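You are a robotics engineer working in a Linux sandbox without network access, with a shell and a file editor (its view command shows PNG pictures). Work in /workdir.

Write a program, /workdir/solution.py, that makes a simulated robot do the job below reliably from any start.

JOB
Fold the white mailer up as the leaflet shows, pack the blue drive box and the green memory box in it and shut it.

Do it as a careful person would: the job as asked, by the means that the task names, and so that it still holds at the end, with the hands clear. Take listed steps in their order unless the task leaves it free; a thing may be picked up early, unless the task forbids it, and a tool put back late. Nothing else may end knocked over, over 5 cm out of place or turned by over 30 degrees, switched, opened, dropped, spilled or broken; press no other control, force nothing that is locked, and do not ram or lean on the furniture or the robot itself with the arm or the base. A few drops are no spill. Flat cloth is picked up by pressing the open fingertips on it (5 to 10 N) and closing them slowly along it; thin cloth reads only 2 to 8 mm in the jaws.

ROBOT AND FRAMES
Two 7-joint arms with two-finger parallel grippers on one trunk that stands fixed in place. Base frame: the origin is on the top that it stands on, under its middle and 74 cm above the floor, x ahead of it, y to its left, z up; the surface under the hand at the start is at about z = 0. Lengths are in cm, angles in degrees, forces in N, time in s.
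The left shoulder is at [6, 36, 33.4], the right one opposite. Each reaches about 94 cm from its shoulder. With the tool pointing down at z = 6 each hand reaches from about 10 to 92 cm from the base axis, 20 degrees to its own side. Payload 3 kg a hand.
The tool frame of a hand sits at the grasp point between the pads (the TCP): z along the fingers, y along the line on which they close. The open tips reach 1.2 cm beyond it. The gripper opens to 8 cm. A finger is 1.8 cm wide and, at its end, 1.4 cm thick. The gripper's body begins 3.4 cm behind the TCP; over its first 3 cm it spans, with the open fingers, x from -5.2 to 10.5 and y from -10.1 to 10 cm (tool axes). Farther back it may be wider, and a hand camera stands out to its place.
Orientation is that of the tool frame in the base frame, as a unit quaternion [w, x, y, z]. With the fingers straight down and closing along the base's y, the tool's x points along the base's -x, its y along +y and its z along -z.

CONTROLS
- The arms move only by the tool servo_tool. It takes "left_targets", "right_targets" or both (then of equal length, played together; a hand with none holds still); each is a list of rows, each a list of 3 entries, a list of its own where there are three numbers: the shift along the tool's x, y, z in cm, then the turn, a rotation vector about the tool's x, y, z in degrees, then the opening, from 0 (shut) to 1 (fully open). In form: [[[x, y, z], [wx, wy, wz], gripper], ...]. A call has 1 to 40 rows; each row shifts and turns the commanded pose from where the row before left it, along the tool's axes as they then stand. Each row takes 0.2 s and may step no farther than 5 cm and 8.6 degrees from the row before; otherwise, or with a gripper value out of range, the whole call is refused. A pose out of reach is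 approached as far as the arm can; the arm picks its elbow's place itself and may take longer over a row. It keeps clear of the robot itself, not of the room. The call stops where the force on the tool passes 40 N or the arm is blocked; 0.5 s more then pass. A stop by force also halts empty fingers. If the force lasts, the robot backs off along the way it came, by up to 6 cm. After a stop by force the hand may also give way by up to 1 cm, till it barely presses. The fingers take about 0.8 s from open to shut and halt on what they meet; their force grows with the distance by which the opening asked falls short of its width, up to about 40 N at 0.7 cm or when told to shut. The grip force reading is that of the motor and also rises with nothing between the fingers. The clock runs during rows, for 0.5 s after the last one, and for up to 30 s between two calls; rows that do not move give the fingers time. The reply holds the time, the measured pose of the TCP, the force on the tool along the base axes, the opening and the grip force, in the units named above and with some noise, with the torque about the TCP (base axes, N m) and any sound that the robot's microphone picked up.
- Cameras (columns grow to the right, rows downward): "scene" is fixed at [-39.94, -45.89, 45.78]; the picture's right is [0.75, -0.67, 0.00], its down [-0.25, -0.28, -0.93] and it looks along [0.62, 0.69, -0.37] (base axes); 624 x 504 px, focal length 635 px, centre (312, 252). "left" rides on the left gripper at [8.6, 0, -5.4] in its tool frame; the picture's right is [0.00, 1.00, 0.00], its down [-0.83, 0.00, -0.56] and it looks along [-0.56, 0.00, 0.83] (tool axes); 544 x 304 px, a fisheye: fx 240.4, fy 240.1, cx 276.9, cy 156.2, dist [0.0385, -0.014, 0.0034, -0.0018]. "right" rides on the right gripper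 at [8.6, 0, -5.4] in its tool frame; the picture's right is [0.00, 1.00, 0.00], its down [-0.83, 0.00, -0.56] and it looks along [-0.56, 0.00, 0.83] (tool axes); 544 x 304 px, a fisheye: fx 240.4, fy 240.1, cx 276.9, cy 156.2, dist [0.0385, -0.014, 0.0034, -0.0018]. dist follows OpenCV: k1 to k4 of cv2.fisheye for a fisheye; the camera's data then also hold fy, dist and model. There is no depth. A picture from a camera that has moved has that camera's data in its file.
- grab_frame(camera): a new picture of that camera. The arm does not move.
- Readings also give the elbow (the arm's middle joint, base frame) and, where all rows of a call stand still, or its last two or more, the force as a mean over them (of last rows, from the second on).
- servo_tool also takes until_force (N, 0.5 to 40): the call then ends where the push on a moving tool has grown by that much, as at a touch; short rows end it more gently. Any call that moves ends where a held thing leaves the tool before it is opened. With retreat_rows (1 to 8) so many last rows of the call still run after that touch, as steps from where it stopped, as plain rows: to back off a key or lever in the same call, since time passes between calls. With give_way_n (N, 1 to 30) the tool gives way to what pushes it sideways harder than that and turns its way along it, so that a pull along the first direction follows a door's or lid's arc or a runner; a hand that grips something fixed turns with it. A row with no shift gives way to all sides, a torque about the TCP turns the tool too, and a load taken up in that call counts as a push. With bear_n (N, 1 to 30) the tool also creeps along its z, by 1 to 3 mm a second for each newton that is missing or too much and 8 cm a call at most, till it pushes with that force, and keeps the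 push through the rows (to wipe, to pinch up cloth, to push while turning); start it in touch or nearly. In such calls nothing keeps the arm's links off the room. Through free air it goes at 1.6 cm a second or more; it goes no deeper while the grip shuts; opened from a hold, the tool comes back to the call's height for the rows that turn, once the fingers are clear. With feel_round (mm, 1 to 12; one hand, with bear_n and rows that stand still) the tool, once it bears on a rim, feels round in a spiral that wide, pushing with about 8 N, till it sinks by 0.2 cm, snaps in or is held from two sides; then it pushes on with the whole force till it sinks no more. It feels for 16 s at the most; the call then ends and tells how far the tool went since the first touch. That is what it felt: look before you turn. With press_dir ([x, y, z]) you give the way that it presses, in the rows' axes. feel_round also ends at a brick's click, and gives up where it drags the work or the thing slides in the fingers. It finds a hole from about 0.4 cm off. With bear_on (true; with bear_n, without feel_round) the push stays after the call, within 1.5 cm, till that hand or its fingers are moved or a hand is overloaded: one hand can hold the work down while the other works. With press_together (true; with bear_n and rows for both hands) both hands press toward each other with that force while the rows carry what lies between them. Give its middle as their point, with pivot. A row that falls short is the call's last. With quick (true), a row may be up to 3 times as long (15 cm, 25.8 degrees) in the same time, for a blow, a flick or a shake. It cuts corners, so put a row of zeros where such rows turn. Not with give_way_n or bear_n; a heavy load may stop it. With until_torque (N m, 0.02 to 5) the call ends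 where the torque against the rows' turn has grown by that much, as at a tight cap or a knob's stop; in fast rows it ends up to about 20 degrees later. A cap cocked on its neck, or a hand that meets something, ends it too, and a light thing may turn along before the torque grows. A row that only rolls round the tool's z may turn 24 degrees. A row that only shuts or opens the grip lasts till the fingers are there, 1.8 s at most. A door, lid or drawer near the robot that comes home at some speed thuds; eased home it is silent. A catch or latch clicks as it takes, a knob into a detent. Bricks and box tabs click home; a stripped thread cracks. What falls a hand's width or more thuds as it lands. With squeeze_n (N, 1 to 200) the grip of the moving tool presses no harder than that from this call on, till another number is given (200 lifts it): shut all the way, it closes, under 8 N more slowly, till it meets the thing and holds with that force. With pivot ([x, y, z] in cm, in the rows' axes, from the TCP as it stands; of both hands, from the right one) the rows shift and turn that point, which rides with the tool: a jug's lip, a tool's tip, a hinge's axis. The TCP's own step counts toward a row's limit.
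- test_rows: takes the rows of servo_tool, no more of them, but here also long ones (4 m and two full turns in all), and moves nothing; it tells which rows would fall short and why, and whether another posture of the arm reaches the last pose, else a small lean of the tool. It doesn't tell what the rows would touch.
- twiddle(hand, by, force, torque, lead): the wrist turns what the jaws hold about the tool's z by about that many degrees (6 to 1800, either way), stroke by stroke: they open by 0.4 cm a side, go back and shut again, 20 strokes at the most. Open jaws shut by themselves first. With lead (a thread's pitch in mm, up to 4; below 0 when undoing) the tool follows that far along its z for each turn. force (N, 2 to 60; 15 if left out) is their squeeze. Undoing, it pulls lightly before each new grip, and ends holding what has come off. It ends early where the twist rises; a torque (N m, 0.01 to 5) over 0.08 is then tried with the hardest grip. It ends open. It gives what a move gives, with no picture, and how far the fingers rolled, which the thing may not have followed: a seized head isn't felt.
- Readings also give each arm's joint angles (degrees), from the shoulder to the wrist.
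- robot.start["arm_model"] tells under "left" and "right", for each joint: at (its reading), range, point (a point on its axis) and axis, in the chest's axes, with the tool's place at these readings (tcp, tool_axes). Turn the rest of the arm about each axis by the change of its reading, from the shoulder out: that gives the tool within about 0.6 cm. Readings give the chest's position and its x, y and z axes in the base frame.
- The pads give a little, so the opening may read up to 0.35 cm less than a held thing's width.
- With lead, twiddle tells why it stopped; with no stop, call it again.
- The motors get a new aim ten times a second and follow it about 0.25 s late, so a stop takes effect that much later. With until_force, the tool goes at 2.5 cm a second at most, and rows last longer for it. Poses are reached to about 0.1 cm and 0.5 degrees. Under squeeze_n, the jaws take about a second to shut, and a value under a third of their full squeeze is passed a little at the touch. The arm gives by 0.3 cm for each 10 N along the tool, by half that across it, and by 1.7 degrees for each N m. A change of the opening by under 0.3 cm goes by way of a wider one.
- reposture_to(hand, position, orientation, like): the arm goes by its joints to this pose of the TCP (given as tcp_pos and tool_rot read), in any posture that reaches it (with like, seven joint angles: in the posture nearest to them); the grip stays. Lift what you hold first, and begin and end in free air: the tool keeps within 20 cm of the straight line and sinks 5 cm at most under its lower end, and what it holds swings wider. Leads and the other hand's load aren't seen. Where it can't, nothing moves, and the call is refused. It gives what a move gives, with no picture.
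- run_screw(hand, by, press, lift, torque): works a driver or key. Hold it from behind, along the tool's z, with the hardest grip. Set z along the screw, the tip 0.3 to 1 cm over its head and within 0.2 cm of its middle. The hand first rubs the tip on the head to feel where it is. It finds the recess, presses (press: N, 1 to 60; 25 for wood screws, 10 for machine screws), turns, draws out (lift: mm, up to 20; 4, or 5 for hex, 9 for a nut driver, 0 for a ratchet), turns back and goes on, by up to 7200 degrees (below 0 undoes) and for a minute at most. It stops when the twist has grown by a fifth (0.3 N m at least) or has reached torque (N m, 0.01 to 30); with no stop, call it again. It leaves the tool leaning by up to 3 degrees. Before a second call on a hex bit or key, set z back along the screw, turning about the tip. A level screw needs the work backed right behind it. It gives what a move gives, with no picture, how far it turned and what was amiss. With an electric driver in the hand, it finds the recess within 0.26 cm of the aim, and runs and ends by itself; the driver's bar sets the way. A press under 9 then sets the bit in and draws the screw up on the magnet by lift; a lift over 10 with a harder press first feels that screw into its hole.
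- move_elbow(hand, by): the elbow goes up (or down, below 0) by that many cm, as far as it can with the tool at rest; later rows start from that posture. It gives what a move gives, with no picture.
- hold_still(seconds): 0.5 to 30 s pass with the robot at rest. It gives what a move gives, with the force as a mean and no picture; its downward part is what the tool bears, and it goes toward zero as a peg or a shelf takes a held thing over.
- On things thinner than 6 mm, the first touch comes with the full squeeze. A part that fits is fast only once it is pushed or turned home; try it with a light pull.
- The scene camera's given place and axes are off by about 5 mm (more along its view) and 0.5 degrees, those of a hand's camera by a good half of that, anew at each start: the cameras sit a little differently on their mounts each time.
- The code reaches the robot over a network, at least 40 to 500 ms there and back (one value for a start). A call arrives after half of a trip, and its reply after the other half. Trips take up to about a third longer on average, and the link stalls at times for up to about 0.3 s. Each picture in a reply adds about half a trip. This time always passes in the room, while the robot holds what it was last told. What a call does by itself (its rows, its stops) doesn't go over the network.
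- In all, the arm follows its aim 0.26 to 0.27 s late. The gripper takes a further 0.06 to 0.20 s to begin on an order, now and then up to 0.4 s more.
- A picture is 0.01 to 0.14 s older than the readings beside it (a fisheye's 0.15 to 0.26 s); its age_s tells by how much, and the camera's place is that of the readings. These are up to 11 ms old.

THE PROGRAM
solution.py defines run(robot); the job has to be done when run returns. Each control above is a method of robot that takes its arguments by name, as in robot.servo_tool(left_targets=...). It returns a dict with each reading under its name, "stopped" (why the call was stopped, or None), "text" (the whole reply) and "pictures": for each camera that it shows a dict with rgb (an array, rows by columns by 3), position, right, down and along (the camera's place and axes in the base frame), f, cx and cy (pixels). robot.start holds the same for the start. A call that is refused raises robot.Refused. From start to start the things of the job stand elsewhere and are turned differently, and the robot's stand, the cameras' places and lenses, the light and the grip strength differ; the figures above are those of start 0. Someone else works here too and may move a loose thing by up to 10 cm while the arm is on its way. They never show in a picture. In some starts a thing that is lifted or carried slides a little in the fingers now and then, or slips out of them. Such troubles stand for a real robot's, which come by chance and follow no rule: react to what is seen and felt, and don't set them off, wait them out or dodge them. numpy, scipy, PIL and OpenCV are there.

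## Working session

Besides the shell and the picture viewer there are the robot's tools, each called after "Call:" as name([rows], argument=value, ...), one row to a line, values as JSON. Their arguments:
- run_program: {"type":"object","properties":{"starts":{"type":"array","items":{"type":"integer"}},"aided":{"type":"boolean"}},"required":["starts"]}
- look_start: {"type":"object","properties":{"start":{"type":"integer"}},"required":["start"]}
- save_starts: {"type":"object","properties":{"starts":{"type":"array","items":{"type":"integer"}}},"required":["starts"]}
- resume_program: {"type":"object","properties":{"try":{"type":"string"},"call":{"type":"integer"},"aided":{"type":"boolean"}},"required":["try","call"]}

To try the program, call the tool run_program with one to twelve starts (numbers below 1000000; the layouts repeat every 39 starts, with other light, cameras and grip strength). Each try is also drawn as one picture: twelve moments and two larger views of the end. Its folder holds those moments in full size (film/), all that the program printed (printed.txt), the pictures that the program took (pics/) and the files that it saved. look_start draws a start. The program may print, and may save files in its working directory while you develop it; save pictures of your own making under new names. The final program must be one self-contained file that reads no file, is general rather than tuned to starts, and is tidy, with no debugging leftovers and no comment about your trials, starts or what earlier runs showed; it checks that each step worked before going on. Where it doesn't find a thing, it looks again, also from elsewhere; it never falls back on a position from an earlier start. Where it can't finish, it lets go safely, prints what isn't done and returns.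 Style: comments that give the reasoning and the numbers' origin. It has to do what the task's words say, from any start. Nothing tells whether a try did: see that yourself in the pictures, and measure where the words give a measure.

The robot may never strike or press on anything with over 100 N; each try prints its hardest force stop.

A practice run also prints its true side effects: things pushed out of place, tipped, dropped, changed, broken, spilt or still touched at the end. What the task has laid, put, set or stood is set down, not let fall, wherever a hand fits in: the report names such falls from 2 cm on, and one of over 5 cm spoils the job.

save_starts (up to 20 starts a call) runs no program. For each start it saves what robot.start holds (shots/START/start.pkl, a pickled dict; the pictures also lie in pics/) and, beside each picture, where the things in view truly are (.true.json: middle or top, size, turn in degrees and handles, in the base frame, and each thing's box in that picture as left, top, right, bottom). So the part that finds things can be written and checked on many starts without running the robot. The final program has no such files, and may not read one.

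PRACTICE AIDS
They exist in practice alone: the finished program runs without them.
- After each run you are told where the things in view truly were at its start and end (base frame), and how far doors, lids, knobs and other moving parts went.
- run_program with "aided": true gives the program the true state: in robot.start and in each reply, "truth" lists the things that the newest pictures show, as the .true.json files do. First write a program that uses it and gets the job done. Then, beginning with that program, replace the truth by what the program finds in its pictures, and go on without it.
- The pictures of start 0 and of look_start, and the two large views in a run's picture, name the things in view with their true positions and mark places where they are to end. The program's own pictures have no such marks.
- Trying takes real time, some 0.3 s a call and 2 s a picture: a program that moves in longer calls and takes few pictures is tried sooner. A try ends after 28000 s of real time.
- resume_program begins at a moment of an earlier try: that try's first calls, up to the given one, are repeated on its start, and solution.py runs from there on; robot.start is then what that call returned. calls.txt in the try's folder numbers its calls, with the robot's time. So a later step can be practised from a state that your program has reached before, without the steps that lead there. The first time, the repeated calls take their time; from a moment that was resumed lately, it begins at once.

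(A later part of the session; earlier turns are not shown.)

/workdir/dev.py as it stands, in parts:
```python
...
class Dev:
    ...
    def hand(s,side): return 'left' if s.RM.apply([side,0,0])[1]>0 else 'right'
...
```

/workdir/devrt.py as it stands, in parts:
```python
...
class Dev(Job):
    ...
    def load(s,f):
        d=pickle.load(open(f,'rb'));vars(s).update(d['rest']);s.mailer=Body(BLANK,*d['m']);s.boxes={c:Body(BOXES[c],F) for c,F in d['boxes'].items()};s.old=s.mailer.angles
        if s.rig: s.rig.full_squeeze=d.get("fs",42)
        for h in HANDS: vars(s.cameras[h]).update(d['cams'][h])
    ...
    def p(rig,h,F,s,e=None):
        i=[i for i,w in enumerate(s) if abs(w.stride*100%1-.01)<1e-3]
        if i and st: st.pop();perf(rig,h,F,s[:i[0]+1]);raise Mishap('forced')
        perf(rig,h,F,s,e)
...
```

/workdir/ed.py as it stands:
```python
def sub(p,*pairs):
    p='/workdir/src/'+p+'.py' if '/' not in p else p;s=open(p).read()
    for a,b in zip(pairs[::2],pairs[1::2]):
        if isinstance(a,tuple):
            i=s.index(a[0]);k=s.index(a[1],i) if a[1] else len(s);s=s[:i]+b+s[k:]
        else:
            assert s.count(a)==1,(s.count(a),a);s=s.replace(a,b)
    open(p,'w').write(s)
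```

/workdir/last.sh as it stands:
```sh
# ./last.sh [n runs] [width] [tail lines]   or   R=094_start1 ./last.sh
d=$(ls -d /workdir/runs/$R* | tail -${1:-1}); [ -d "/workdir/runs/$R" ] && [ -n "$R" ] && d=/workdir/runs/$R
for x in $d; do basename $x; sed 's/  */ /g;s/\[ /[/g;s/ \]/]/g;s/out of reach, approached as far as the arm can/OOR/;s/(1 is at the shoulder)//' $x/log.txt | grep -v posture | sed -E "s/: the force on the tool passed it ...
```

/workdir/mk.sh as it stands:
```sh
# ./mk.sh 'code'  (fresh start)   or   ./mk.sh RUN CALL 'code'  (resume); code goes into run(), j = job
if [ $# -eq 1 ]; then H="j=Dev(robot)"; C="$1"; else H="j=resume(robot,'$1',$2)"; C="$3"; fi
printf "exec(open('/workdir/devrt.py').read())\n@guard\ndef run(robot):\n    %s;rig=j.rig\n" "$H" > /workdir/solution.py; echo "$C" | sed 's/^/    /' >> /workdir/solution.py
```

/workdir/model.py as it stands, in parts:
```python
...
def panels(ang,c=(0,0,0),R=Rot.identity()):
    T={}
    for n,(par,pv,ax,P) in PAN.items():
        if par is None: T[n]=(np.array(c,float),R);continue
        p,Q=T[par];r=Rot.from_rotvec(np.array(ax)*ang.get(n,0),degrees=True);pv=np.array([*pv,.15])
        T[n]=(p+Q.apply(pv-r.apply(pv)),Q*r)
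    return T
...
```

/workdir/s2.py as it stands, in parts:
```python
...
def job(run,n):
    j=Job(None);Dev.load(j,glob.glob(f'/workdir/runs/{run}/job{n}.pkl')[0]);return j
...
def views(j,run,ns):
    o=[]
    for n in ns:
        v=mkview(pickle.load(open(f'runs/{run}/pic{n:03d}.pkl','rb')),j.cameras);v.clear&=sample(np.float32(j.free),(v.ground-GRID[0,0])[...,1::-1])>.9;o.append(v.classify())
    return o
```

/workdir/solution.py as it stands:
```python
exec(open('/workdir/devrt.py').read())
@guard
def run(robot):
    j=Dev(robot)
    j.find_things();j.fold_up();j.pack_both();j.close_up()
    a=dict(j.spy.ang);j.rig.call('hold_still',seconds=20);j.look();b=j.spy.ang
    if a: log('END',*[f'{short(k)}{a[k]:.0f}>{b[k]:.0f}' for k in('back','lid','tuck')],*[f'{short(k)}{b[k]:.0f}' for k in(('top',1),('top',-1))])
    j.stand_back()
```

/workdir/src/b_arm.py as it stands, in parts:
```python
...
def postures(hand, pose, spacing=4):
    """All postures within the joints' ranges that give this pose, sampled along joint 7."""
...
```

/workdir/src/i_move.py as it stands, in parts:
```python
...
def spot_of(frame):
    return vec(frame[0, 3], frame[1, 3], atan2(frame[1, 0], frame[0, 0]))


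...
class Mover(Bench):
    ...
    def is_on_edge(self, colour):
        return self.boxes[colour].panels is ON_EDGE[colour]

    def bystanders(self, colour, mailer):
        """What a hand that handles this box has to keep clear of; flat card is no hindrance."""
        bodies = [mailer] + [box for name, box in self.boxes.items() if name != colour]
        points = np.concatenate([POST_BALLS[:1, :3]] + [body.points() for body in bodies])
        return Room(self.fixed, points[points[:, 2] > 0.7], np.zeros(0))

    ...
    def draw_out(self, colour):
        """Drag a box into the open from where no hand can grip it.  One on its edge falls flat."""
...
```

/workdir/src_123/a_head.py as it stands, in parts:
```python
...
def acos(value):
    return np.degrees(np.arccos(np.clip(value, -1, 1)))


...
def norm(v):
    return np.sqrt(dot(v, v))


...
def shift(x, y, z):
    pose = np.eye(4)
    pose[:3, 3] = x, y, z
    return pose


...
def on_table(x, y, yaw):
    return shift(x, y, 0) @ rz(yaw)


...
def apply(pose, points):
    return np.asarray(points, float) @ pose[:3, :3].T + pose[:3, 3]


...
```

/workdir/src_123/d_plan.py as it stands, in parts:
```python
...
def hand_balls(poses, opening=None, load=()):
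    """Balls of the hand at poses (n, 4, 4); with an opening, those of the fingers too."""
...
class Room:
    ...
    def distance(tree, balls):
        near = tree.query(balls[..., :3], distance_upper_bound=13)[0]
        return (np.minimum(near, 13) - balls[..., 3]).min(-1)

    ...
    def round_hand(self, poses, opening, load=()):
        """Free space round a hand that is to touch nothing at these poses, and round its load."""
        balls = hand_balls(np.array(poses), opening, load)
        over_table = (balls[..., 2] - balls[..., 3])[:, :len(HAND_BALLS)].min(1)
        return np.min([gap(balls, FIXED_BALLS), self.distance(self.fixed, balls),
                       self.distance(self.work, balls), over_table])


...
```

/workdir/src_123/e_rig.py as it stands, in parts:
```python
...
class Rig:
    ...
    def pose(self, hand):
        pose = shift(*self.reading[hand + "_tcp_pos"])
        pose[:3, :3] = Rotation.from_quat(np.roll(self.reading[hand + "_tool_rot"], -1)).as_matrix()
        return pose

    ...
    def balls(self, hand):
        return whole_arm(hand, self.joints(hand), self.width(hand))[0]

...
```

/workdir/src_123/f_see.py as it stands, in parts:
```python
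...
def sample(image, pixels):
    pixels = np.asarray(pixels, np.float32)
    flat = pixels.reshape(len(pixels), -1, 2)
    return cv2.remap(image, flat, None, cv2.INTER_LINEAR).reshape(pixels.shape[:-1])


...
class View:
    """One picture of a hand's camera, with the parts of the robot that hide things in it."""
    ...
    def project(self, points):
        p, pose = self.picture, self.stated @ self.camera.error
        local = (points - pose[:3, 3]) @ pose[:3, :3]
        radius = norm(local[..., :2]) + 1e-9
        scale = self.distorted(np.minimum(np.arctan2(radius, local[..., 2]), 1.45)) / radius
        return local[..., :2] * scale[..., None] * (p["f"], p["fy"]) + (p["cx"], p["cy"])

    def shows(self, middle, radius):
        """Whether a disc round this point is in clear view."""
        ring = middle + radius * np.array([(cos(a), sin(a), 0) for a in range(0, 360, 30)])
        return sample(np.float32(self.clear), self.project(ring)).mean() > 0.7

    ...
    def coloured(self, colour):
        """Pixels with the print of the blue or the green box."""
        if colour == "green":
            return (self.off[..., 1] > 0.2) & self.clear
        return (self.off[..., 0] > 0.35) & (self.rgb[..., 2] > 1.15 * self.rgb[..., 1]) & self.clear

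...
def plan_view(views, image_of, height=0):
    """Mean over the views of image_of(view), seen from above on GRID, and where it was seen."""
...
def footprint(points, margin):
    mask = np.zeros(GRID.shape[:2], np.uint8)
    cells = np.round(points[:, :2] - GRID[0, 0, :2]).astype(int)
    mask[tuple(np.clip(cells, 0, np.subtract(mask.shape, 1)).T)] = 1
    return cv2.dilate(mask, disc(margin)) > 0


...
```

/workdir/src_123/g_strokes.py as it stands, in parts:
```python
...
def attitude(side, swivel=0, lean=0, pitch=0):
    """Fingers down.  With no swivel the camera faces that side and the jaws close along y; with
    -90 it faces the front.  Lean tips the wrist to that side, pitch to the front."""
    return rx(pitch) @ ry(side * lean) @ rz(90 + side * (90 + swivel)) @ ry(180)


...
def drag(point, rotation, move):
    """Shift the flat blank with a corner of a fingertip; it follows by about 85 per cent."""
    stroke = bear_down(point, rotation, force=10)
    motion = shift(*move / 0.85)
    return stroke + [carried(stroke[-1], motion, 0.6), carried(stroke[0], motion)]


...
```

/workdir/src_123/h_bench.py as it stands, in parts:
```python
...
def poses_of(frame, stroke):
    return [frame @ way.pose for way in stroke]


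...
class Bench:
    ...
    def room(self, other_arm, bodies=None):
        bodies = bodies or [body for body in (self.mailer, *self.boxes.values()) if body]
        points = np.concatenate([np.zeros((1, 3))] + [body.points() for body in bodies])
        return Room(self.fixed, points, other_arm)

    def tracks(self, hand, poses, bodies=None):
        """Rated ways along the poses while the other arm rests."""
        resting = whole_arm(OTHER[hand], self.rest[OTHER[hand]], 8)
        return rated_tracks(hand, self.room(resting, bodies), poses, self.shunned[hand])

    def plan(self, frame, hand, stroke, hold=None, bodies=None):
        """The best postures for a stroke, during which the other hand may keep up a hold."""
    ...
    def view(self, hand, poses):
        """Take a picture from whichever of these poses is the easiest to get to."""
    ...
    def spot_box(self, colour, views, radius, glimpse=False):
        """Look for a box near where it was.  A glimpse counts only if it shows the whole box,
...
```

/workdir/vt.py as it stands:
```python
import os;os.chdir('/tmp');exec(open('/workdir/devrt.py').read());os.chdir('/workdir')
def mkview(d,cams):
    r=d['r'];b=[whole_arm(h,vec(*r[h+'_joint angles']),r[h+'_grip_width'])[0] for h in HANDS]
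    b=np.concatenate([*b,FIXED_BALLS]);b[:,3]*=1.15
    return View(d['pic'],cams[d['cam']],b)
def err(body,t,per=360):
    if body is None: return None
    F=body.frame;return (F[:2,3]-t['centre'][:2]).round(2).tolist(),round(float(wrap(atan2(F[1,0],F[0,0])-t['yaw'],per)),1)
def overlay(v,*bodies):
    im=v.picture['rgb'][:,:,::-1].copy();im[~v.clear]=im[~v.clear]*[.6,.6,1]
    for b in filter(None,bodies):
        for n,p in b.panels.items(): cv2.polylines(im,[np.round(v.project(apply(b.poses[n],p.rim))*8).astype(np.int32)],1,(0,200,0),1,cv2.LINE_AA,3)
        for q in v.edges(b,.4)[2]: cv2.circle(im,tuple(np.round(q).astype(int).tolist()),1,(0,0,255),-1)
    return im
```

```bash
cd /workdir && sed -n 74,263p src/g_strokes.py
```

```text
    if angle < 16:
        stroke = pry(side, 8.5, 4.85, 7.7 * end, attitude(side, 0, -5, pitch), 58)
        stroke += [at(3.4, 4.5, -5), at(5, 3.1, -5)]
    else:
        stroke = [at(5.5, 6, -5)]
    # Now that the edge is off the table, the tip gets under it.
    stroke += [at(out, height, -2) for out, height in (
        (5.3, 1.5), (5.2, 0.4), (4.6, 0.4), (4, 1.3), (3.3, 2.1), (2, 2.9))]
    stroke += [at(3.8 * cos(a), 3.8 * sin(a)) for a in (90, 110, 130, 140)]
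    return stroke + stroke[-1:] * DWELL + [at(-2, 4), at(1, 6)]


def ear_grip(side, end, angle, pitch, opening, rise=0, stride=0.8, swivel=-90):
    """The jaws across an ear that stands on its wall, with the wall at this angle."""
    along, off = 2.3, 3.9  # the ear's outer corner, which stays highest as the wall rises
    y = end * (5.4 + along * cos(angle) - off * sin(angle))
    z = CARD / 2 + along * sin(angle) + off * cos(angle) + rise
    x = side * (8.9 if opening > 3 else 8.5)  # a free ear leans outward
    return Way(shift(x, y, z) @ attitude(side, swivel, 0, pitch) @ shift(0, 0, -0.3), opening, stride)


def take_ear(side, end, angle, pitch, swivel=-90):
    return gripping([ear_grip(side, end, angle, pitch, opening, rise, 1, swivel)
                     for opening, rise in ((4.8, 4), (4.8, 0), (2.4, 0), (0, 0), (0, 0))])


def fold_wall(side, end, angle, first, last):
    """Bend a wall to 93 by its ear, so that it stays at about 45.  The hand turns with it from
    the first to the last pitch; for the rest the ear swivels between the pads."""
    stroke = take_ear(side, end, angle, first)
    turned = min(angle + abs(last - first), 80)
    stroke += [ear_grip(side, end, angle + (turned - angle) * t, first + (last - first) * t, 0, -0.2 * t)
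               for t in (0.2, 0.4, 0.6, 0.8, 1)]
    stroke += [ear_grip(side, end, a, last, 0, -0.35, 0.3) for a in ((turned + 93) / 2, 93)]
    stroke += stroke[-1:] * DWELL
    # A wall that is let snap back loses some of its fold.
    stroke += [ear_grip(side, end, 92 - a, last - end * a, 0) for a in (10, 20, 30, 42)]
    return stroke + [ear_grip(side, end, 50, last - end * 42, 4, rise, 1.5) for rise in (0, 0, 0, 5)]


def take_front(x, rotation, angle):
    """The jaws across the upright front wall, 2 cm deep."""
    wall = shift(x, -5.4, 0) @ rx(90 - angle)
    return gripping([carried(tips((0, 0, z), (0, 0, 0), rotation, opening), wall)
                     for z, opening in ((8.5, 3.2), (4.1, 3.2), (4.1, 0), (4.1, 0))])


def take_side(side, pitch):
    """The jaws across a locked side, not so hard that they draw its tabs."""
    return [tips((8.5 * side, -1, z), (0, 0, 0), attitude(side, -90, 0, pitch), opening, 1.5, squeeze=14)
            for z, opening in [(8.5, 3.4), (3.8, 3.4)] + [(3.8, 0)] * 6]


def hold_front(side, angle):
    """Hold the mailer down by this end of its front wall, leaning out of the other hand's way."""
    hold = take_front(6.2 * side, attitude(side, 0, 17), angle)
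    return hold + [carried(hold[-1], shift(0, 0, -0.3), 0.1)._replace(force=10)]


def carry(grip, motions):
    """Take the mailer along by a grip, and let go of it."""
    return (grip + [carried(grip[-1], motion) for motion in motions]
            + [carried(grip[k], motions[-1]) for k in (1, 1, 1, 0)])


def hold_walls(side, back, front):
    """With the hand lying level, set one finger on each ear of this side and close the jaws:
    friction draws both walls upright, and the mailer is held down."""
    def finger(angle):
        """Where a finger's lower inner edge is.  It rests on the ear's corner, and from 58 degrees
        on with its outer edge on the bevel next to that."""
        along, off, inset = (3.95, 4.85, 0.25) if angle < 58.5 else (4.52, 3.92, FINGER[1])
        return 5.4 + along * cos(angle) - off * sin(angle) - inset, along * sin(angle) + off * cos(angle)

    def at(back, front, rise, front_lift, *manner):
        (y, z), (front_y, front_z) = finger(back), finger(front)
        opening = min(y + front_y, 8)
        pose = shift(7.9 * side, y, z + rise) @ attitude(side, 180, 78, atan2(z - front_z - front_lift, 8.5))
        return Way(pose @ shift(FINGER[0], -np.sign(pose[1, 1]) * opening / 2, -TIP), opening, *manner)

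    # The ears' corners lie farther apart than the jaws open, so the back one is drawn in first.
    drawn = next(a for a in np.arange(back, 180, 0.5) if finger(a)[0] + finger(front)[0] <= 8)
    stroke = [at(back, front, 2.7, 1.2), at(back, front, 0.5, 1.2, 0.6), at(back, front, -0.3, 1.2, 0.15, 12)]
    stroke += [at(a, front, -0.3, 1.2, 0.15) for a in np.linspace(back, drawn, 4)[1:]]
    stroke += [at(drawn, front, -0.3, 0, 0.15), at(drawn, front, -0.5, 0, 0.15, 20)]
    stroke += [at(*angles, -0.5, 0, 0.15) for angles in np.linspace((drawn, front), (88.5, 90), 17)[1:]]
    return stroke + [at(88.5, 90, -0.55, 0, 0.15, 20)]


def lift_side(side):
    """Raise a side's whole strip, straight; pushed lower down, it would bend at the wrong crease."""
    stroke = pry(side, 8.83, 12.1, -0.3, attitude(side, -90, -10, 3), 64)
    return stroke + stroke[-1:] * DWELL + [carried(stroke[-1], shift(x * side, 0, z))
                                           for x, z in ((3, -0.7), (6, -3), (8, 0))]


def roll_side(side, outer, top):
    """Stand a lifted side up, roll it over the ears and press its tabs into their slots.  `outer`
    and `top` are the angles that its first two creases have."""
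    def at(x, z, opening, lean, *manner, **named):
        rotation = attitude(side, -90, lean)
        return tips((side * x, -0.3, z), (-side, 0, -1), rotation, opening, *manner, **named)

    if top < 35:
        stroke = [at(22.5, 8, 0, -12), at(21.5, 2.6, 0, -12)]
        stroke += [at(9 + 12 * cos(a), 12 * sin(a) - 1.2, 0, max(0.3 * (a - 100), -12), 1)
                   for a in (19, 30, 40, 50, 60, 70, 80, 90)]
        # Over the ears' edges, 6 cm up; the jaws open so that the other finger comes down outside.
        stroke += [at(8.83 + 4.8 * cos(a), 6.15 + 4.8 * sin(a), (a - 90) / 17.6, 0, 0.7)
                   for a in (105, 120, 135, 150, 165, 178)]
        stroke += [at(3.9, 5, 5, 0, 0.5)]
    else:  # it has sprung back; the inner finger stays high till the outer one has stood it up
        crease, outer = shift(8.83 * side, 0, CARD / 2), max(outer, 45)
        stroke = [carried(at(3.9, z, opening, lean), crease @ ry(side * (90 - a)) @ inverse(crease), 0.7)
                  for z, opening, lean, a in [(11, 5, 0, outer),
                                              *np.linspace((5, 5, 0, outer), (4.8, 4.2, 22, 90), 5)]]
        stroke += [at(3.7, 5, 4.2, 0, 0.5)]
    stroke += [at(3.7, 4, 4.2, 0, 0.5), at(3.7, 2.3, 4.2, 0, 0.5)]
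    # A hard pinch, rising, scrapes the tabs over the bottom.  A light one then keeps them over
    # their slots while the palm presses them in, and with none they go fully home.
    lock = [at(5.1, 2.3, 2.5, 0)] * 3 + [at(6.8, 2.3, 0, 0)] + [at(7.16, 2.4, 0, 0, 0.2)] * 6
    lock = [way._replace(squeeze=200) for way in lock]
    lock += [at(6.56, 2.3, 1.2, 0)] * 2 + [at(7.16, 2.3, 0, 0, squeeze=10)] * 7
    lock += [at(7.16, 1.4, 0, 0, 0.15, 22, squeeze=10)]
    lock += [at(6.56, 1.4, 1.2, 0)] * 3 + [at(6.56, 1.3, 1.2, 0, 0.15, 24)]
    # Walls that are held past upright wedge the strip, so the last tries are made without the hold.
    again = lock + [at(6.56, 2.3, 1.2, 0, alone=True)] + lock * 3
    stroke += lock + [way._replace(spare=True) for way in again]
    return stroke + [at(5.66, z, 3, 0, 1.5) for z in (2.3, 2.3, 2.3, 8.5)]


def hold_side(side):
    """Hold the mailer down by the top of a locked side; a level hand is out of the lid's way."""
    return bear_down(vec(8.28 * side, 0, 6.2), attitude(side, 180, 82), 7.2, 19)


def fold_wing(side, lean):
    """Bend a wing of the upright lid to 150, so that it stays square.  One finger of the open hand
    pushes it: it begins low and far out and rubs toward the crease, else the lid would bend
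    instead.  Half way the hand swivels, so that its body passes in front of the tuck flap."""
    def at(x, y, swivel=0, pitch=15, z=10.5, stride=0.6):
        pose = shift(side * x, y, z) @ attitude(side, swivel - 90, lean, pitch)
        return Way(pose @ shift(0, np.sign(side * pose[0, 1]) * (4 + FINGER[1] / 2), -TIP), 8, stride)

    stroke = [at(15.2, 8.6, 0, -4, 11.8), at(12.7, 8.7, 0, -4, stride=1), at(12.7, 7.2, 0, -4),
              at(12.3, 5.3, 15, -2), at(11.7, 4.1, 38, 4), at(10.9, 3.5, 45, 9), at(9.5, 3, 45),
              at(8.4, 2.9, 32), at(7.4, 3, 14), at(6.2, 3.3), at(5, 4.35)]
    stroke += stroke[-1:] * DWELL
    return stroke + [at(6.1, 3.1), at(7.8, 2), at(10, 2), at(12, 0.7, z=13.8, stride=2)]


def fold_tuck(side, lean, lid):
    """Pinch the tuck flap from above and turn it about its crease; `lid` is the lid's pose."""
    def at(angle, off, opening, stride=1):
        crease = lid @ shift(2 * side, 21.75, CARD / 2) @ rx(angle - 90)
        return carried(tips((0, 0, off), (0, 0, 0), attitude(side, 0, lean), opening), crease, stride)

    stroke = gripping([at(0, 8, 5), at(0, 2.4, 5), at(0, 2.4, 0), at(0, 2.4, 0)])
    stroke += [at(angle, 2.4, 0) for angle in range(10, 51, 10)]
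    stroke += stroke[-1:] * DWELL + [at(angle, 2.4, 0) for angle in (38, 26)]
    return stroke + [at(26, 2.4, 5)] * 3 + [at(26, 8, 5)]


def square_tuck(side, lean, tuck):
    """Bend the tuck flap to 100 by the palm on its edge; `tuck` is its pose."""
    def palm(y, z, stride):
        pose = shift(2 * side, y + 1, z + 0.27 + 1.7 * sin(lean)) @ attitude(side, 0, lean, 15)
        return Way(pose @ shift(0, 0, PALM), 8, stride)

    _, y, z = apply(tuck, (0, 26.95, CARD / 2))
    stroke = [palm(y, z + 7, 2), palm(y, z + 0.5, 1), palm(y, z - 0.5, 0.2), palm(1.4, 15.9, 0.3)]
    return stroke + stroke[-1:] * DWELL + [palm(1.6, 19, 0.4)]


def shut_lid(side, lean):
    """One finger bears on the lid and the other draws the tuck flap in, like thumb and forefinger.
    The flap keeps some of its spring, so that its rub on the front wall holds the lid down."""
    def at(slope, along, opening, stride=0.5):
        """The back finger's edge on the lid, this far from its crease."""
        point = 2 * side, 5.8 - along * cos(slope), 6.15 + along * sin(slope)
        way = tips(point, (0, 0, -1), attitude(side, 0, lean, 1), opening)
        return carried(way, shift(0, -opening / 2, -0.13), stride)

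    stroke = [at(100, 14, 8, 1)] + [at(slope, 9, 8, 1) for slope in range(100, 39, -10)] + [at(32, 9.2, 8)]
    stroke += [at(32, 9.2, 6.1)] * 2 + [at(33, 4.8, 6.1, 0.4), at(28, 4.5, 6.1, 0.2), at(18, 4.5, 6.1, 0.2)]
    stroke += [at(12, 7, 6.1, 0.4), at(3, 8.5, 6.1, 0.4), at(-0.5, 8.5, 6.1, 0.2)]
    return stroke + stroke[-1:] * DWELL + [at(10, 8.5, 6.1, 0.2), at(45, 12, 6.1, 1)]
```

```bash
cd /workdir && R=124_start1064 ./last.sh 1 150 28; cat t6.py | cut -c1-260; grep -h ^END runs/1[0-2]*_start1[0-9][0-9][0-9]/log.txt | grep -oE '[rl]t[0-9]+' | sort | uniq -c | tr '\n' ' '
```

```text
124_start1064
81 t221 L2.8 see [27.1 -2.8 100.1] | true [-0.3 -0.1 -0.1] 
95 t266 R2.9 see [27.2 -2.7 100.3] lfe85 | 
102 t286 L2.9 see [31.8 -2.9 110.2] | 
108 t310 L2.4 see [31.8 -2.7 110.] B45 | 
113 t325 L2.9 see [29.9 -2.9 100.] | 
129 t373 L2.3 r21:0.30 see [29.9 -3.1 100.] rfe82 | 
135 t401 L2.9 see [29.7 -3. 100.] F43 | 
140 t417 L2.9 see [30.2 -9.4 99.8] | 
152 t457 L2.8 see [29.9 -9.3 99.7] ro27 | rt7 ro21
 162>> stopped in row 7 (right hand) at 40 N
 172>> heard: click, click
181 t535 L2.8 l22:0.36 see [29.2 -8.9 94.3] F84 B84 L4 ro90 rt90 ri90 | lfe78 rt80 ri99 L0 lbe75
187 t551 L2.7 see [26.9 4.8 94.7] | lfe78 rt80 ri99 lbe75
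204 t599 R2.6 see [26.8 5.1 94.7] lo26 | lfe80 lt6 lo22 rt80 ri99
 218>> heard: click, click
227 t655 R1.8 r24:0.40 see [26.7 5.1 94.6] lo90 lt90 li90 | li99 lt80 rt80 ri99
227 <transfer green R2.5 tilt0 [36. 27. -91.] [27. 5. 95.]
238 t691 R2.9 see [26.7 5.1 94.6] | li99 lt80 rt80 ri99
238 <transfer blue R2.3 tilt0 [34. -51. -1.] [27. 5. 95.]
249 t723 R2.7 see [26.9 5.1 94.2] | li99 lt80 rt80 ri99
256 t741 L2.8 see [27.9 9.8 119.5] | li99 lt80 rt80 ri99
271 t786 R2.2 see [28.1 9.8 119.6] lw89 | li99 lt80 rt80 ri99
278 t808 L2.6 see [27.7 -9.9 60.2] | li99 lt80 rt80 ri99
291 t851 L2.2 see [27.7 -9.9 59.9] rw89 | li99 lt80 rt80 ri99
303 t893 R2.2 see [27.6 -9.7 60.3] T25 | true [-0.3 -0.2 -0.3] li99 lt80 rt80 ri99
321 t961 R2.1 see [27.5 -10. 60.2] B91 L93 T84 | li100 lt80 rt80 ri99 L89 T90
326 t990 see [27.4 -9.9 60.1] | li100 lt80 rt80 ri99 L89 T90
END B91>91 L89>89 T90>90 rt80 lt80
from s2 import *
def lock(run,side=1,full=True):
    S=states(run);R=Rig.__new__(Rig);on=0;o=[]
    for r in S:
        T={t['name']:t for t in r.get('truth',[])}
        ang={SH[n[13:]]:t['now'] for n,t in T.items() if 'now' in t and n.startswith('white')}
        if 'white mailer' not in T or ('inner',side) not in ang: continue
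        if ang['inner',side]>55 and on<14:
            t=T['white mailer'];I=inverse(on_table(*t['centre'][:2],t['yaw']));R.reading=r;h='left' if side==1 else 'right'
            o.append(' '.join(map(str,(r['n'],np.array2string((I@R.pose(h)@shift(0,0,TIP))[:3,3],precision=2),(R.force(h)@I[:3,:3].T).round(),f'w{R.width(h):.2f}',' '.join(f'{short(k)}{ang.get(k,0):.1f}' for k in ['back',('outer',side),('top',side),('inner',si
            if 'click' in r['text'] and on<13: on=13
    print(run,side,*o,sep='\n')
if __name__=='__main__':
  for s in (1022,1023,1024,1027,1029): lock(f'114_start{s}')
      1 lt80       1 lt81       3 lt84      16 lt85      14 lt86       2 lt87       7 lt88      10 lt89       3 lt90       1 rt80       1 rt83       1 rt85       1 rt86       1 rt87      13 rt88      28 rt89      11 rt90 
```

```bash
cd /workdir && cat > t2.py <<'E'
from s2 import *
j=job('123_start1046',17)
FOOT=np.array([(6,-36,1,6.9),(6,-36,6,6.1),(6,-36,10,5.7),(6,-36,14,5.5),(6,-36,18,5.5),(-2,-36,3,7.3)]+[(x,-36+s*6.8,0,2.6) for x in(6,2.5,-1,-4,-7) for s in(1,-1)])
ims=[]
for n in (29,43,51,55):
    d=pickle.load(open(f'runs/123_start1046/pic{n:03d}.pkl','rb'));im=d['pic']['rgb'].copy()
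    c=View(d['pic'],j.cameras[d['cam']],[]).project(vec(6,-36,3)).astype(int)
    im=cv2.resize(im,None,fx=3,fy=3)
    for B,col in((FOOT*(1,1,1,1.1),(255,0,0)),(PEDESTAL*(1,1,1,1.15),(0,255,0))):
        v=View(d['pic'],j.cameras[d['cam']],B);cs=cv2.findContours(cv2.resize(np.uint8(v.clear),None,fx=3,fy=3),cv2.RETR_LIST,1)[0];cv2.drawContours(im,cs,-1,col,1)
    im=np.pad(im,((300,300),(300,300),(0,0)));ims.append(im[c[1]*3+300-130:c[1]*3+300+200,c[0]*3+300-270:c[0]*3+300+270])
cv2.imwrite('/tmp/a.png',np.vstack([np.hstack(ims[:2]),np.hstack(ims[2:])])[...,::-1])
E
python3 t2.py; grep -n "FIXED_BALLS\|PEDESTAL" src/*.py | cut -c1-150
```

```text
src/d_plan.py:13:PEDESTAL = np.array([(6, -36, z, 10.3 if z < 20 else 6) for z in (2, 7.5, 13, 23, 28, 33.4)])
src/d_plan.py:14:FIXED_BALLS = np.concatenate([POST_BALLS, PEDESTAL, PEDESTAL * vec(1, -1, 1, 1)])
src/d_plan.py:80:                       gap(moving, FIXED_BALLS), gap(upper, POST_BALLS) - 2.5,
src/d_plan.py:91:        return np.min([gap(balls, FIXED_BALLS), self.distance(self.fixed, balls),
src/h_bench.py:153:        balls = np.concatenate([self.rig.balls(hand), self.rig.balls(OTHER[hand]), FIXED_BALLS])
src/h_bench.py:208:        others &= ~footprint(FIXED_BALLS, 11)
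src/i_move.py:81:                   gap(raised, FIXED_BALLS) if len(raised) else 5)
src/i_move.py:239:        taken = ~self.free | footprint(POST_BALLS[:1], 6) | footprint(FIXED_BALLS[len(POST_BALLS):], 10)
src/j_job.py:171:        self.clear_zone(self.zone | footprint(FIXED_BALLS[len(POST_BALLS):], 20))
```

View /tmp/a.png

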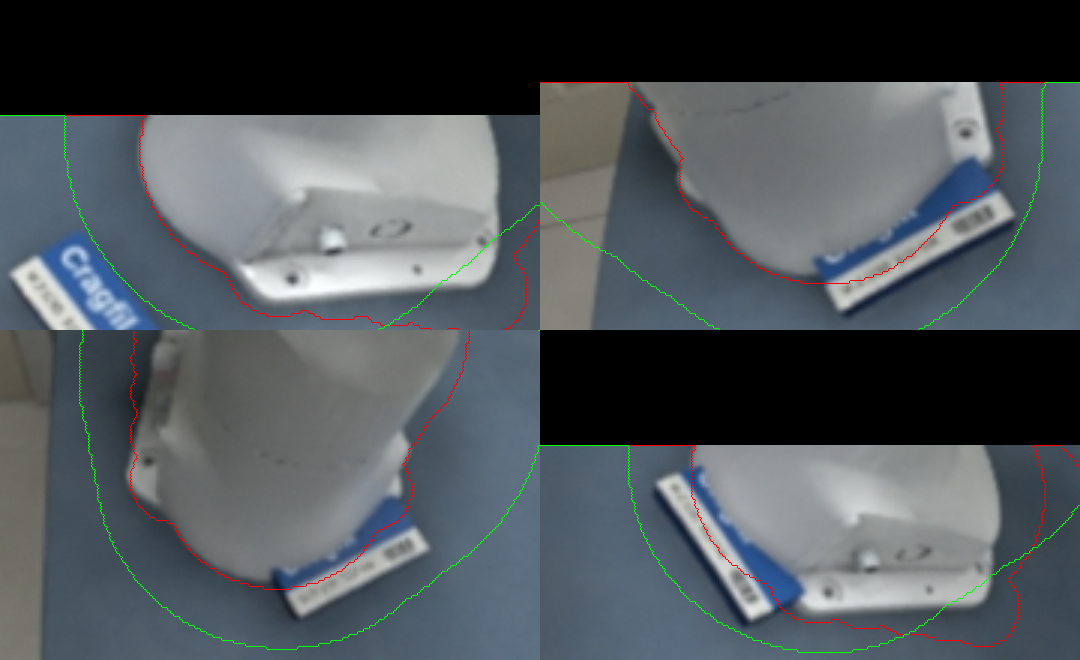

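```bash
cd /workdir && python3 - <<'E'
from ed import sub
sub('d_plan',("PEDESTAL = np.array","\nRANDOM"),'''# The low parts of an arm's foot, the column on it, and the wider berth that the arms give to both.
FOOT_BALLS, COLUMN_BALLS, BERTH_BALLS = (np.concatenate([balls, balls * vec(1, -1, 1, 1)]) for balls in (
    [(6, -36, 1, 6.9), (1, -36, 3, 6.5)] + list(product((6, 3, 0, -2.5), (-29.2, -42.8), [0], [2.6])),
    [(6, -36, z, 6) for z in (6, 10, 14, 18, 23, 28, 33.4)], [(6, -36, z, 10.3) for z in (2, 7.5, 13)]))
FIXED_BALLS = np.concatenate([POST_BALLS, COLUMN_BALLS, BERTH_BALLS])
''',
'''        over_table = (balls[..., 2] - balls[..., 3])[:, :len(HAND_BALLS)].min(1)
        return np.min([gap(balls, FIXED_BALLS), self.distance(self.fixed, balls),
                       self.distance(self.work, balls), over_table])''',
'''        body = balls[:, :len(HAND_BALLS)]
        return np.min([gap(body, FIXED_BALLS), (body[..., 2] - body[..., 3]).min(1),
                       *(gap(balls, part) for part in (POST_BALLS, FOOT_BALLS, COLUMN_BALLS)),
                       self.distance(self.fixed, balls), self.distance(self.work, balls)])''')
sub('f_see',("        # The picture's circle ends","\n    def rays"),'''        # The picture's circle ends 60 degrees off its axis.  A box's print may show over a foot's rim.
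        self.unhidden = (rays @ self.stated[:3, 2] > cos(57)) & self.passes(rays, balls)
        self.clear = self.unhidden & self.passes(rays, FOOT_BALLS)

    def passes(self, rays, balls):
        """Which rays miss all the balls, but for those that stand for the camera's own hand."""
        return np.all([rays @ toward < np.sqrt(toward @ toward - radius ** 2)
                       for toward, radius in zip(balls[:, :3] - self.stated[:3, 3], balls[:, 3])
                       if norm(toward) >= radius + 3], 0)
''',
"return sample(np.float32(self.clear), self.project(ring))","return sample(np.float32(self.unhidden), self.project(ring))",
"> 0.2) & self.clear","> 0.2) & self.unhidden","self.rgb[..., 1]) & self.clear","self.rgb[..., 1]) & self.unhidden")
sub('h_bench',"self.rig.balls(OTHER[hand]), FIXED_BALLS])","self.rig.balls(OTHER[hand]), POST_BALLS, COLUMN_BALLS])",
'''            view.clear &= sample(np.float32(self.free), (view.ground - GRID[0, 0])[..., 1::-1]) > 0.9
''','''            view.unhidden &= sample(np.float32(self.free), (view.ground - GRID[0, 0])[..., 1::-1]) > 0.9
            view.clear &= view.unhidden
''')
sub('i_move',"footprint(FIXED_BALLS[len(POST_BALLS):], 10)","footprint(COLUMN_BALLS, 10)",
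'''        top = apply(box.frame, (0, 0, 2 * box.panels["box"].half))
''','''        panel = box.panels["box"]
        # The fingertip goes on its middle, unless only a corner sticks out from under an arm's foot.
        tops = [(panel.rim.max(0) - 0.8) * (x, y, 0) for x, y in product((0, 1, -1), repeat=2)]
        top = max(apply(box.frame @ shift(0, 0, 2 * panel.half), tops),
                  key=lambda point: min(gap(np.append(point, 0)[None], FOOT_BALLS), 3.5))
''')
sub('j_job',"footprint(FIXED_BALLS[len(POST_BALLS):], 20)","footprint(COLUMN_BALLS, 20)")
E
cat src/c_card.py | sed -n 1,90p; grep -n "def mkview" -A6 vt.py | cut -c1-250
```

```text
# ---------------------------------------------------------------- the mailer
# Mailer frame: origin under the middle of the bottom, x to the right, y toward the lid.
# The outlines are those of the flat blank, measured on rectified pictures.  Panels at the
# two sides are keyed (name, side), with side +1 for right and -1 for left.

CARD = 0.3  # thickness; the creases lie in its middle


class Panel:
    """A flat convex slab that turns on its parent about a crease."""

    def __init__(self, outline, parent=None, crease=(0, 0), axis=(0, 0, 0), thickness=CARD):
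        self.parent, self.axis, self.half = parent, vec(*axis), thickness / 2
        self.crease = vec(*crease, self.half)
        corners = np.array([(x, y, self.half) for x, y in outline])
        rim = []  # points along the outline, each with its tangent and its outward normal
        for a, b in zip(corners, np.roll(corners, -1, 0)):
            outward = np.cross(unit(b - a), (0, 0, 1))
            outward *= np.sign(outward @ (a - corners.mean(0)))
            rim += [(point, unit(b - a), outward)
                    for point in np.linspace(a, b, int(norm(b - a) / 0.6) + 1, endpoint=False)]
        self.rim, self.tangents, self.outward = np.array(rim).transpose(1, 0, 2)
        grid = np.mgrid[-21:22, -11:28, self.half:self.half + 0.5].reshape(3, -1).T
        inside = np.all(dot(grid[:, None] - self.rim, self.outward) < 0, 1)
        self.points = np.concatenate([self.rim, grid[inside]])


def rectangle(x0, x1, y0, y1):
    return [(x0, y0), (x1, y0), (x1, y1), (x0, y1)]


def blank():
    tuck = [(-7.15, 21.75), (7.15, 21.75), (7.15, 25.3), (5.5, 26.95), (-5.5, 26.95), (-7.15, 25.3)]
    panels = {
        "bottom": Panel(rectangle(-8.83, 8.83, -5.4, 5.4)),
        "front": Panel(rectangle(-8.5, 8.5, -11.22, -5.4), "bottom", (0, -5.4), (-1, 0, 0)),
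        "back": Panel(rectangle(-8.5, 8.5, 5.4, 11.3), "bottom", (0, 5.4), (1, 0, 0)),
        "lid": Panel(rectangle(-7.7, 7.7, 11.3, 21.75), "back", (0, 11.3), (1, 0, 0)),
        "tuck": Panel(tuck, "lid", (0, 21.75), (1, 0, 0)),
    }
    ear = [(8.5, 5.65), (13.35, 5.65), (13.35, 9.35), (10.9, 10.85), (8.5, 10.95)]
    wing = [(7.7, 11.45), (9, 11.8), (10.3, 12.7), (12.55, 15.8), (12.55, 19.1), (7.7, 20.8)]
    for side in (1, -1):
        for name, parent, outline in (
                ("front ear", "front", [(x, -y) for x, y in ear]),
                ("back ear", "back", ear),
                ("wing", "lid", wing),
                ("outer", "bottom", rectangle(8.83, 14.73, -5.45, 5.45)),
                ("top", ("outer", side), rectangle(14.73, 15.4, -5.05, 5.05)),
                ("inner", ("top", side), [(15.4, -5.05), (21, -4.75), (21, 4.75), (15.4, 5.05)])):
            outline = [(side * x, y) for x, y in outline]
            panels[name, side] = Panel(outline, parent, outline[0], (0, -side, 0))
    return panels


BLANK = blank()
BOX_SIZE = {"blue": (10.5, 4.5, 1.6), "green": (8.8, 4.6, 1.6)}
BOXES = {colour: {"box": Panel(rectangle(-a / 2, a / 2, -b / 2, b / 2), thickness=height)}
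         for colour, (a, b, height) in BOX_SIZE.items()}
ON_EDGE = {colour: {"box": Panel(rectangle(-a / 2, a / 2, -b / 2, b / 2), thickness=height)}
           for colour, (a, height, b) in BOX_SIZE.items()}
RIM = 6.2  # height of the folded mailer's walls


class Body:
    """The mailer or a box as it is believed to be: its frame and the angles of its creases."""

    def __init__(self, panels, frame, angles=None):
        self.panels, self.frame = panels, frame
        self.angles = {name: 0.0 for name in panels} | (angles or {})
        self.poses = {None: frame}
        for name, panel in panels.items():
            fold = turn(panel.axis * self.angles[name])
            fold[:3, 3] = panel.crease - fold[:3, :3] @ panel.crease
            self.poses[name] = self.poses[panel.parent] @ fold

    def at(self, frame):
        return Body(self.panels, frame, self.angles)

    def moved(self, x, y, yaw):
        return self.at(self.frame @ on_table(x, y, yaw))

    def folded(self, angles):
        return Body(self.panels, self.frame, self.angles | angles)

    def points(self):
        return np.concatenate([apply(self.poses[name], panel.points)
                               for name, panel in self.panels.items()])


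2:def mkview(d,cams):
3-    r=d['r'];b=[whole_arm(h,vec(*r[h+'_joint angles']),r[h+'_grip_width'])[0] for h in HANDS]
4-    b=np.concatenate([*b,FIXED_BALLS]);b[:,3]*=1.15
5-    return View(d['pic'],cams[d['cam']],b)
6-def err(body,t,per=360):
7-    if body is None: return None
8-    F=body.frame;return (F[:2,3]-t['centre'][:2]).round(2).tolist(),round(float(wrap(atan2(F[1,0],F[0,0])-t['yaw'],per)),1)
```

```bash
cd /workdir && python3 - <<'E'
from ed import sub
sub('f_see','''"""Which rays miss all the balls, but for those that stand for the camera's own hand."""''','''"""Which rays keep well off the balls, but for those right at the camera."""''',"self.stated[:3, 3], balls[:, 3])","self.stated[:3, 3], 1.15 * balls[:, 3])")
sub('h_bench',"balls * (1, 1, 1, 1.15))","balls)")
E
sed -i 's/b=np.concatenate(\[\*b,FIXED_BALLS\]);b\[:,3\]\*=1.15/b=np.concatenate([*b,POST_BALLS,COLUMN_BALLS])/' vt.py
sed -i 's/v.clear&=sample(np.float32(j.free),(v.ground-GRID\[0,0\])\[...,1::-1\])>.9;/v.unhidden\&=sample(np.float32(j.free),(v.ground-GRID[0,0])[...,1::-1])>.9;v.clear\&=v.unhidden;/' s2.py
cat > t2.py <<'E'
from s2 import *
j=job('123_start1046',17);j.boxes['green']=j.boxes['green'].at(on_table(31,28,90));old=j.boxes['blue']
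for ns in([29],[43],[45,47,49,51,53,55],[57,59,61,63,65,67],[69,71,73,75,77,79]):
    j.boxes['blue']=old;print(ns,j.spot_box('blue',views(j,'123_start1046',ns),16),spot_of(j.boxes['blue'].frame),j.is_on_edge('blue'))
j.search_box=lambda c:None
def co(p): print(f'{p.rating:.1f}',*([p.hand,f'tilt{acos(-p.stroke[0].pose[2,2]):.0f}',(p.stroke[2].pose@shift(0,0,TIP))[:2,3],(p.stroke[3].pose-p.stroke[2].pose)[:2,3]] if p.hand else []),f'{time.time()-t:.0f}s')
j.carry_out=co
for r,a,yaw in [(7.4,43,119),(7,0,0),(7,0,90),(10,30,30),(12,30,120),(14,45,0),(10,80,0),(13,80,0),(10,-45,0),(13,-70,0)]:
    j.boxes['blue']=old.at(on_table(6+r*cos(a),-36+r*sin(a),yaw));print((r,a,yaw),end=' ');t=time.time();j.draw_out('blue')
E
python3 t2.py
```

```text
[29] True [ 15.3 -24.6 -55.9] False
[43] False [ 15.5 -24.4 -56.3] False
[45, 47, 49, 51, 53, 55] False [ 15.5 -24.4 -56.3] False
[57, 59, 61, 63, 65, 67] True [ 11.3 -30.9 118.5] False
[69, 71, 73, 75, 77, 79] True [ 11.3 -30.9 119.2] False
(7.4, 43, 119) -inf 0sTraceback (most recent call last):
  File "/workdir/t2.py", line 9, in <module>
    j.boxes['blue']=old.at(on_table(6+r*cos(a),-36+r*sin(a),yaw));print((r,a,yaw),end=' ');t=time.time();j.draw_out('blue')
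                                                                                                         ~~~~~~~~~~^^^^^^^^
  File "/workdir/src/i_move.py", line 277, in draw_out
    self.boxes[colour] = box.at(shift(*move) @ box.frame)
                                ~~~~~^^^^^^^
TypeError: vt.shift() argument after * must be an iterable, not NoneType
```

```bash
cd /workdir && cat > t3.py <<'E'
from s2 import *
j=job('123_start1046',17);j.boxes['green']=j.boxes['green'].at(on_table(31,28,90));old=j.boxes['blue']
for ns in([43],[45,47,49,51,53,55],[57,59,61,63,65,67]):
    V=views(j,'123_start1046',ns);plan=cv2.blur(plan_view(V,lambda v:v.coloured('blue'),1.2)[0]*j.free,(5,5));p=GRID.reshape(-1,3)[plan.argmax()];print(plan.max(),p,[v.shows(p+(0,0,1),0) for v in V],[v.coloured('blue').sum() for v in V])
V=views(j,'123_start1046',[43,53]);cv2.imwrite('/tmp/a.png',np.hstack([cv2.resize((v.rgb*(.3+.3*v.unhidden+.4*v.clear)[...,None])[:150,110:330],None,fx=2,fy=2) for v in V])[...,::-1])
box=old.at(on_table(11.4,-30.9,119));panel=box.panels['box']
for p in apply(box.frame@shift(0,0,1.6),[(panel.rim.max(0) - 0.8) * (x, y, 0) for x, y in product((0, 1, -1), repeat=2)]): print(p,round(gap(np.append(p,0)[None],FOOT_BALLS),1),round(gap(np.append(p,0)[None],BERTH_BALLS),1))
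top=vec(14.8,-34.1,1.6)
for lean in(30,48,60):
  o=[]
  for yaw in range(0,360,30):
    s=drag(top, rz(yaw) @ attitude(1, 0, lean, 4),vec(8,3,0));b_=hand_balls(np.array([w.pose for w in s]),.4);o.append((round(gap(b_[:,:23],FIXED_BALLS).min(),1),round(gap(b_,FOOT_BALLS).min(),1),round((b_[:,:23,2]-b_[:,:23,3]).min(),1),yaw))
  print(lean,np.array(sorted(o)[-2:]).tolist())
E
python3 t3.py
```

```text
0.036796875 [ 12. -28.   0.] [np.True_] [np.int64(428)]
0.08597656 [ 11. -28.   0.] [np.False_, np.True_, np.False_, np.True_, np.True_, np.True_] [np.int64(0), np.int64(181), np.int64(0), np.int64(189), np.int64(406), np.int64(326)]
0.11341927 [ 10. -27.   0.] [np.False_, np.True_, np.True_, np.True_, np.True_, np.True_] [np.int64(0), np.int64(245), np.int64(136), np.int64(197), np.int64(235), np.int64(77)]
[ 11.4 -30.9   1.6] 0.6 -2.9
[ 10.1 -31.6   1.6] -0.8 -4.3
[ 12.7 -30.2   1.6] 2.0 -1.5
[  9.2 -27.    1.6] 1.6 -0.7
[  8.  -27.7   1.6] 0.3 -1.8
[ 10.5 -26.3   1.6] 3.0 0.4
[ 13.6 -34.8   1.6] 0.8 -2.6
[ 12.3 -35.5   1.6] -0.6 -4.0
[ 14.8 -34.1   1.6] 2.2 -1.3
30 [[-3.0, 1.5, 1.8, 0.0], [-2.7, 1.5, 1.8, 30.0]]
48 [[-0.6, 1.8, -1.7, 0.0], [-0.4, 1.7, -1.7, 30.0]]
60 [[0.9, 1.9, -4.0, 0.0], [1.0, 1.8, -4.0, 30.0]][ WARN:0@1.335] global loadsave.cpp:1063 imwrite_ Unsupported depth image for selected encoder is fallbacked to CV_8U.
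```

View /tmp/a.png

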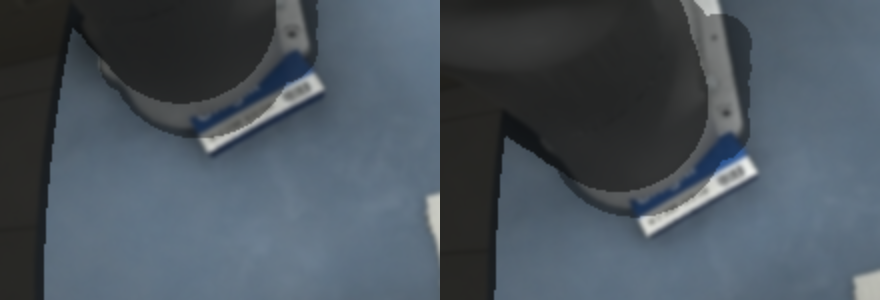

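```bash
cd /workdir && python3 - <<'E'
from ed import sub
sub('f_see','''        clear = sample(view.clear.astype(np.float32), pixels) > 0.99
        total = total + clear * sample(image_of(view).astype(np.float32), pixels)
        count = count + clear''','''        shown = sample(view.unhidden.astype(np.float32), pixels) > 0.99
        total = total + shown * sample(image_of(view).astype(np.float32), pixels)
        count = count + shown''')
sub('i_move',"for lean in (30, -30, 48, -48, 12)","for lean in (30, -30, -48, -62, 12)")
E
cat > t3.py <<'E'
from s2 import *
j=job('123_start1046',17);j.boxes['green']=j.boxes['green'].at(on_table(31,28,90));old=j.boxes['blue']
j.boxes['blue']=old.at(on_table(11.4,-30.9,119));room=j.bystanders('blue',j.mailer)
for top in (vec(10.5,-26.3,1.6),vec(14.8,-34.1,1.6)):
 for lean in(-48,-62,-72):
  for yaw in range(0,360,30):
    s=drag(top, rz(yaw) @ attitude(1, 0, lean, 4),vec(8,3,0));f=room.round_hand(poses_of(np.eye(4),s),.4)
    if f>0:
        print(top[0],lean,yaw,round(f,1),end=' ')
        for h in HANDS:
            T,r=j.tracks(h,poses_of(np.eye(4),s));print(h,len(postures(h,s[0].pose)),r[:1],end=' ')
        print()
E
python3 t3.py
```

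```text
10.5 -62 210 0.3 left 42 [0.7] right 59 [0.9] 
10.5 -62 240 0.3 left 106 [0.8] right 55 [0.9] 
10.5 -62 270 0.3 left 0 [] right 48 [0.3] 
```

```bash
cd /workdir && sed -i "s/t=time.time();j.draw_out('blue')/t=time.time()\n    try: j.draw_out('blue')\n    except TypeError: pass/" t2.py && python3 t2.py
```

```text
[29] True [ 15.3 -24.6 -55.9] False
[43] True [ 11.7 -30.6 -60.3] False
[45, 47, 49, 51, 53, 55] True [ 11.2 -30.8 119.8] False
[57, 59, 61, 63, 65, 67] True [ 11.3 -30.9 118.4] False
[69, 71, 73, 75, 77, 79] True [ 11.3 -30.9 119.8] False
(7.4, 43, 119) 0.9 right tilt62 [ 10.5 -26.4] [ 4.3 15.9] 2s
(7, 0, 0) 1.3 right tilt62 [ 17.4 -36. ] [14.3 -8.2] 0s
(7, 0, 90) -inf 0s
(10, 30, 30) 2.1 left tilt30 [ 18.5 -28.8] [14.3  8.2] 0s
(12, 30, 120) 1.3 left tilt62 [ 16.4 -30. ] [14.3  8.2] 0s
(14, 45, 0) 2.1 left tilt30 [ 15.9 -26.1] [14.3  8.2] 0s
(10, 80, 0) 1.3 left tilt62 [ 12.2 -26.2] [ 5.9 10.2] 0s
(13, 80, 0) 1.3 left tilt62 [  8.3 -23.2] [16.5  0. ] 0s
(10, -45, 0) 1.3 right tilt62 [ 13.1 -44.5] [15.9 -4.3] 0s
(13, -70, 0) 1.3 right tilt62 [ 10.4 -48.2] [16.5  0. ] 0s
```

```bash
cd /workdir && cp runs/123_start1046/job17.pkl runs/123_start1046/job41.pkl && ./mk.sh 123_start1046 41 "j.boxes['green']=j.boxes['green'].at(on_table(31,28.3,90))
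j.search_box('blue');j.ear=lambda *a:1/0
j.fold_up()"
```

```text
(no output)
```

Call:
resume_program(try="123_start1046", call=41, aided=true)

```text
start 1046: the program ran to its end; ended at 132 s after 106 calls; force stops 0; side effects: none; picture: runs/125_start1046/film.png
truly, at the start (base frame, cm): white mailer middle [19.7, 4.5, 0.2], turned 102.0 degrees; blue drive box middle [15.4, -24.5, 0.8], turned 125.0 degrees; white mailer inside top [19.4, 4.4, 0.3], turned 102.0 degrees; green memory box middle [0.0, 22.0, 0.8], turned -47.0 degrees; white mailer left front ear middle [30.0, -4.5, 0.2], turned to -0.0 degrees (shut 90.0, open 0.0); white mailer left inner wall middle [23.5, -13.4, 0.2], turned to 0.0 degrees (shut 90.0, open 0.0); white mailer left wall top middle [22.8, -10.3, 0.2], turned to 0.0 degrees (shut 90.0, open 0.0); white mailer left outer wall middle [22.1, -7.1, 0.2], turned to -0.0 degrees (shut 90.0, open 0.0); white mailer front wall middle [27.9, 6.2, 0.2], turned to 0.0 degrees (shut 90.0, open 0.0)
truly, at the end (base frame, cm): white mailer middle [19.7, 4.5, 0.2], turned 102.0 degrees; blue drive box middle [11.4, -30.9, 0.8], turned 119.0 degrees; white mailer inside top [19.4, 4.4, 0.3], turned 102.0 degrees; green memory box middle [31.0, 28.3, 0.8], turned -90.0 degrees; white mailer left inner wall middle [23.5, -13.4, 0.2], turned to 0.0 degrees (shut 90.0, open 0.0); white mailer left wall top middle [22.8, -10.3, 0.2], turned to 0.0 degrees (shut 90.0, open 0.0); white mailer left outer wall middle [22.1, -7.1, 0.2], turned to -0.0 degrees (shut 90.0, open 0.0); white mailer left front ear middle [30.0, -4.5, 0.2], turned to -0.0 degrees (shut 90.0, open 0.0); white mailer left back ear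 middle [13.9, -7.8, 0.2], turned to 0.0 degrees (shut 90.0, open 0.0); white mailer left lid wing middle [5.5, -8.5, 0.2], turned to 0.0 degrees (shut 90.0, open 0.0)
truly, parts that move: white mailer left front ear turns from 90 (shut) to 0 (open) degrees: -0 at the start, -0 to -0 on the way, -0 at the end; white mailer left inner wall turns from 90 (shut) to 0 (open) degrees: 0 at the start, 0 to 0 on the way, 0 at the end; white mailer left wall top turns from 90 (shut) to 0 (open) degrees: 0 at the start, 0 to 0 on the way, 0 at the end; white mailer left outer wall turns from 90 (shut) to 0 (open) degrees: -0 at the start, -0 to -0 on the way, -0 at the end; white mailer front wall turns from 90 (shut) to 0 (open) degrees: 0 at the start, 0 to 0 on the way, 0 at the end; white mailer right outer wall turns from 90 (shut) to 0 (open) degrees: -0 at the start, -0 to -0 on the way, -0 at the end; white mailer right wall top turns from 90 (shut) to 0 (open) degrees: 0 at the start, 0 to 0 on the way, 0 at the end; white mailer right front ear turns from 90 (shut) to 0 (open) degrees: -0 at the start, -0 to -0 on the way, -0 at the end
```

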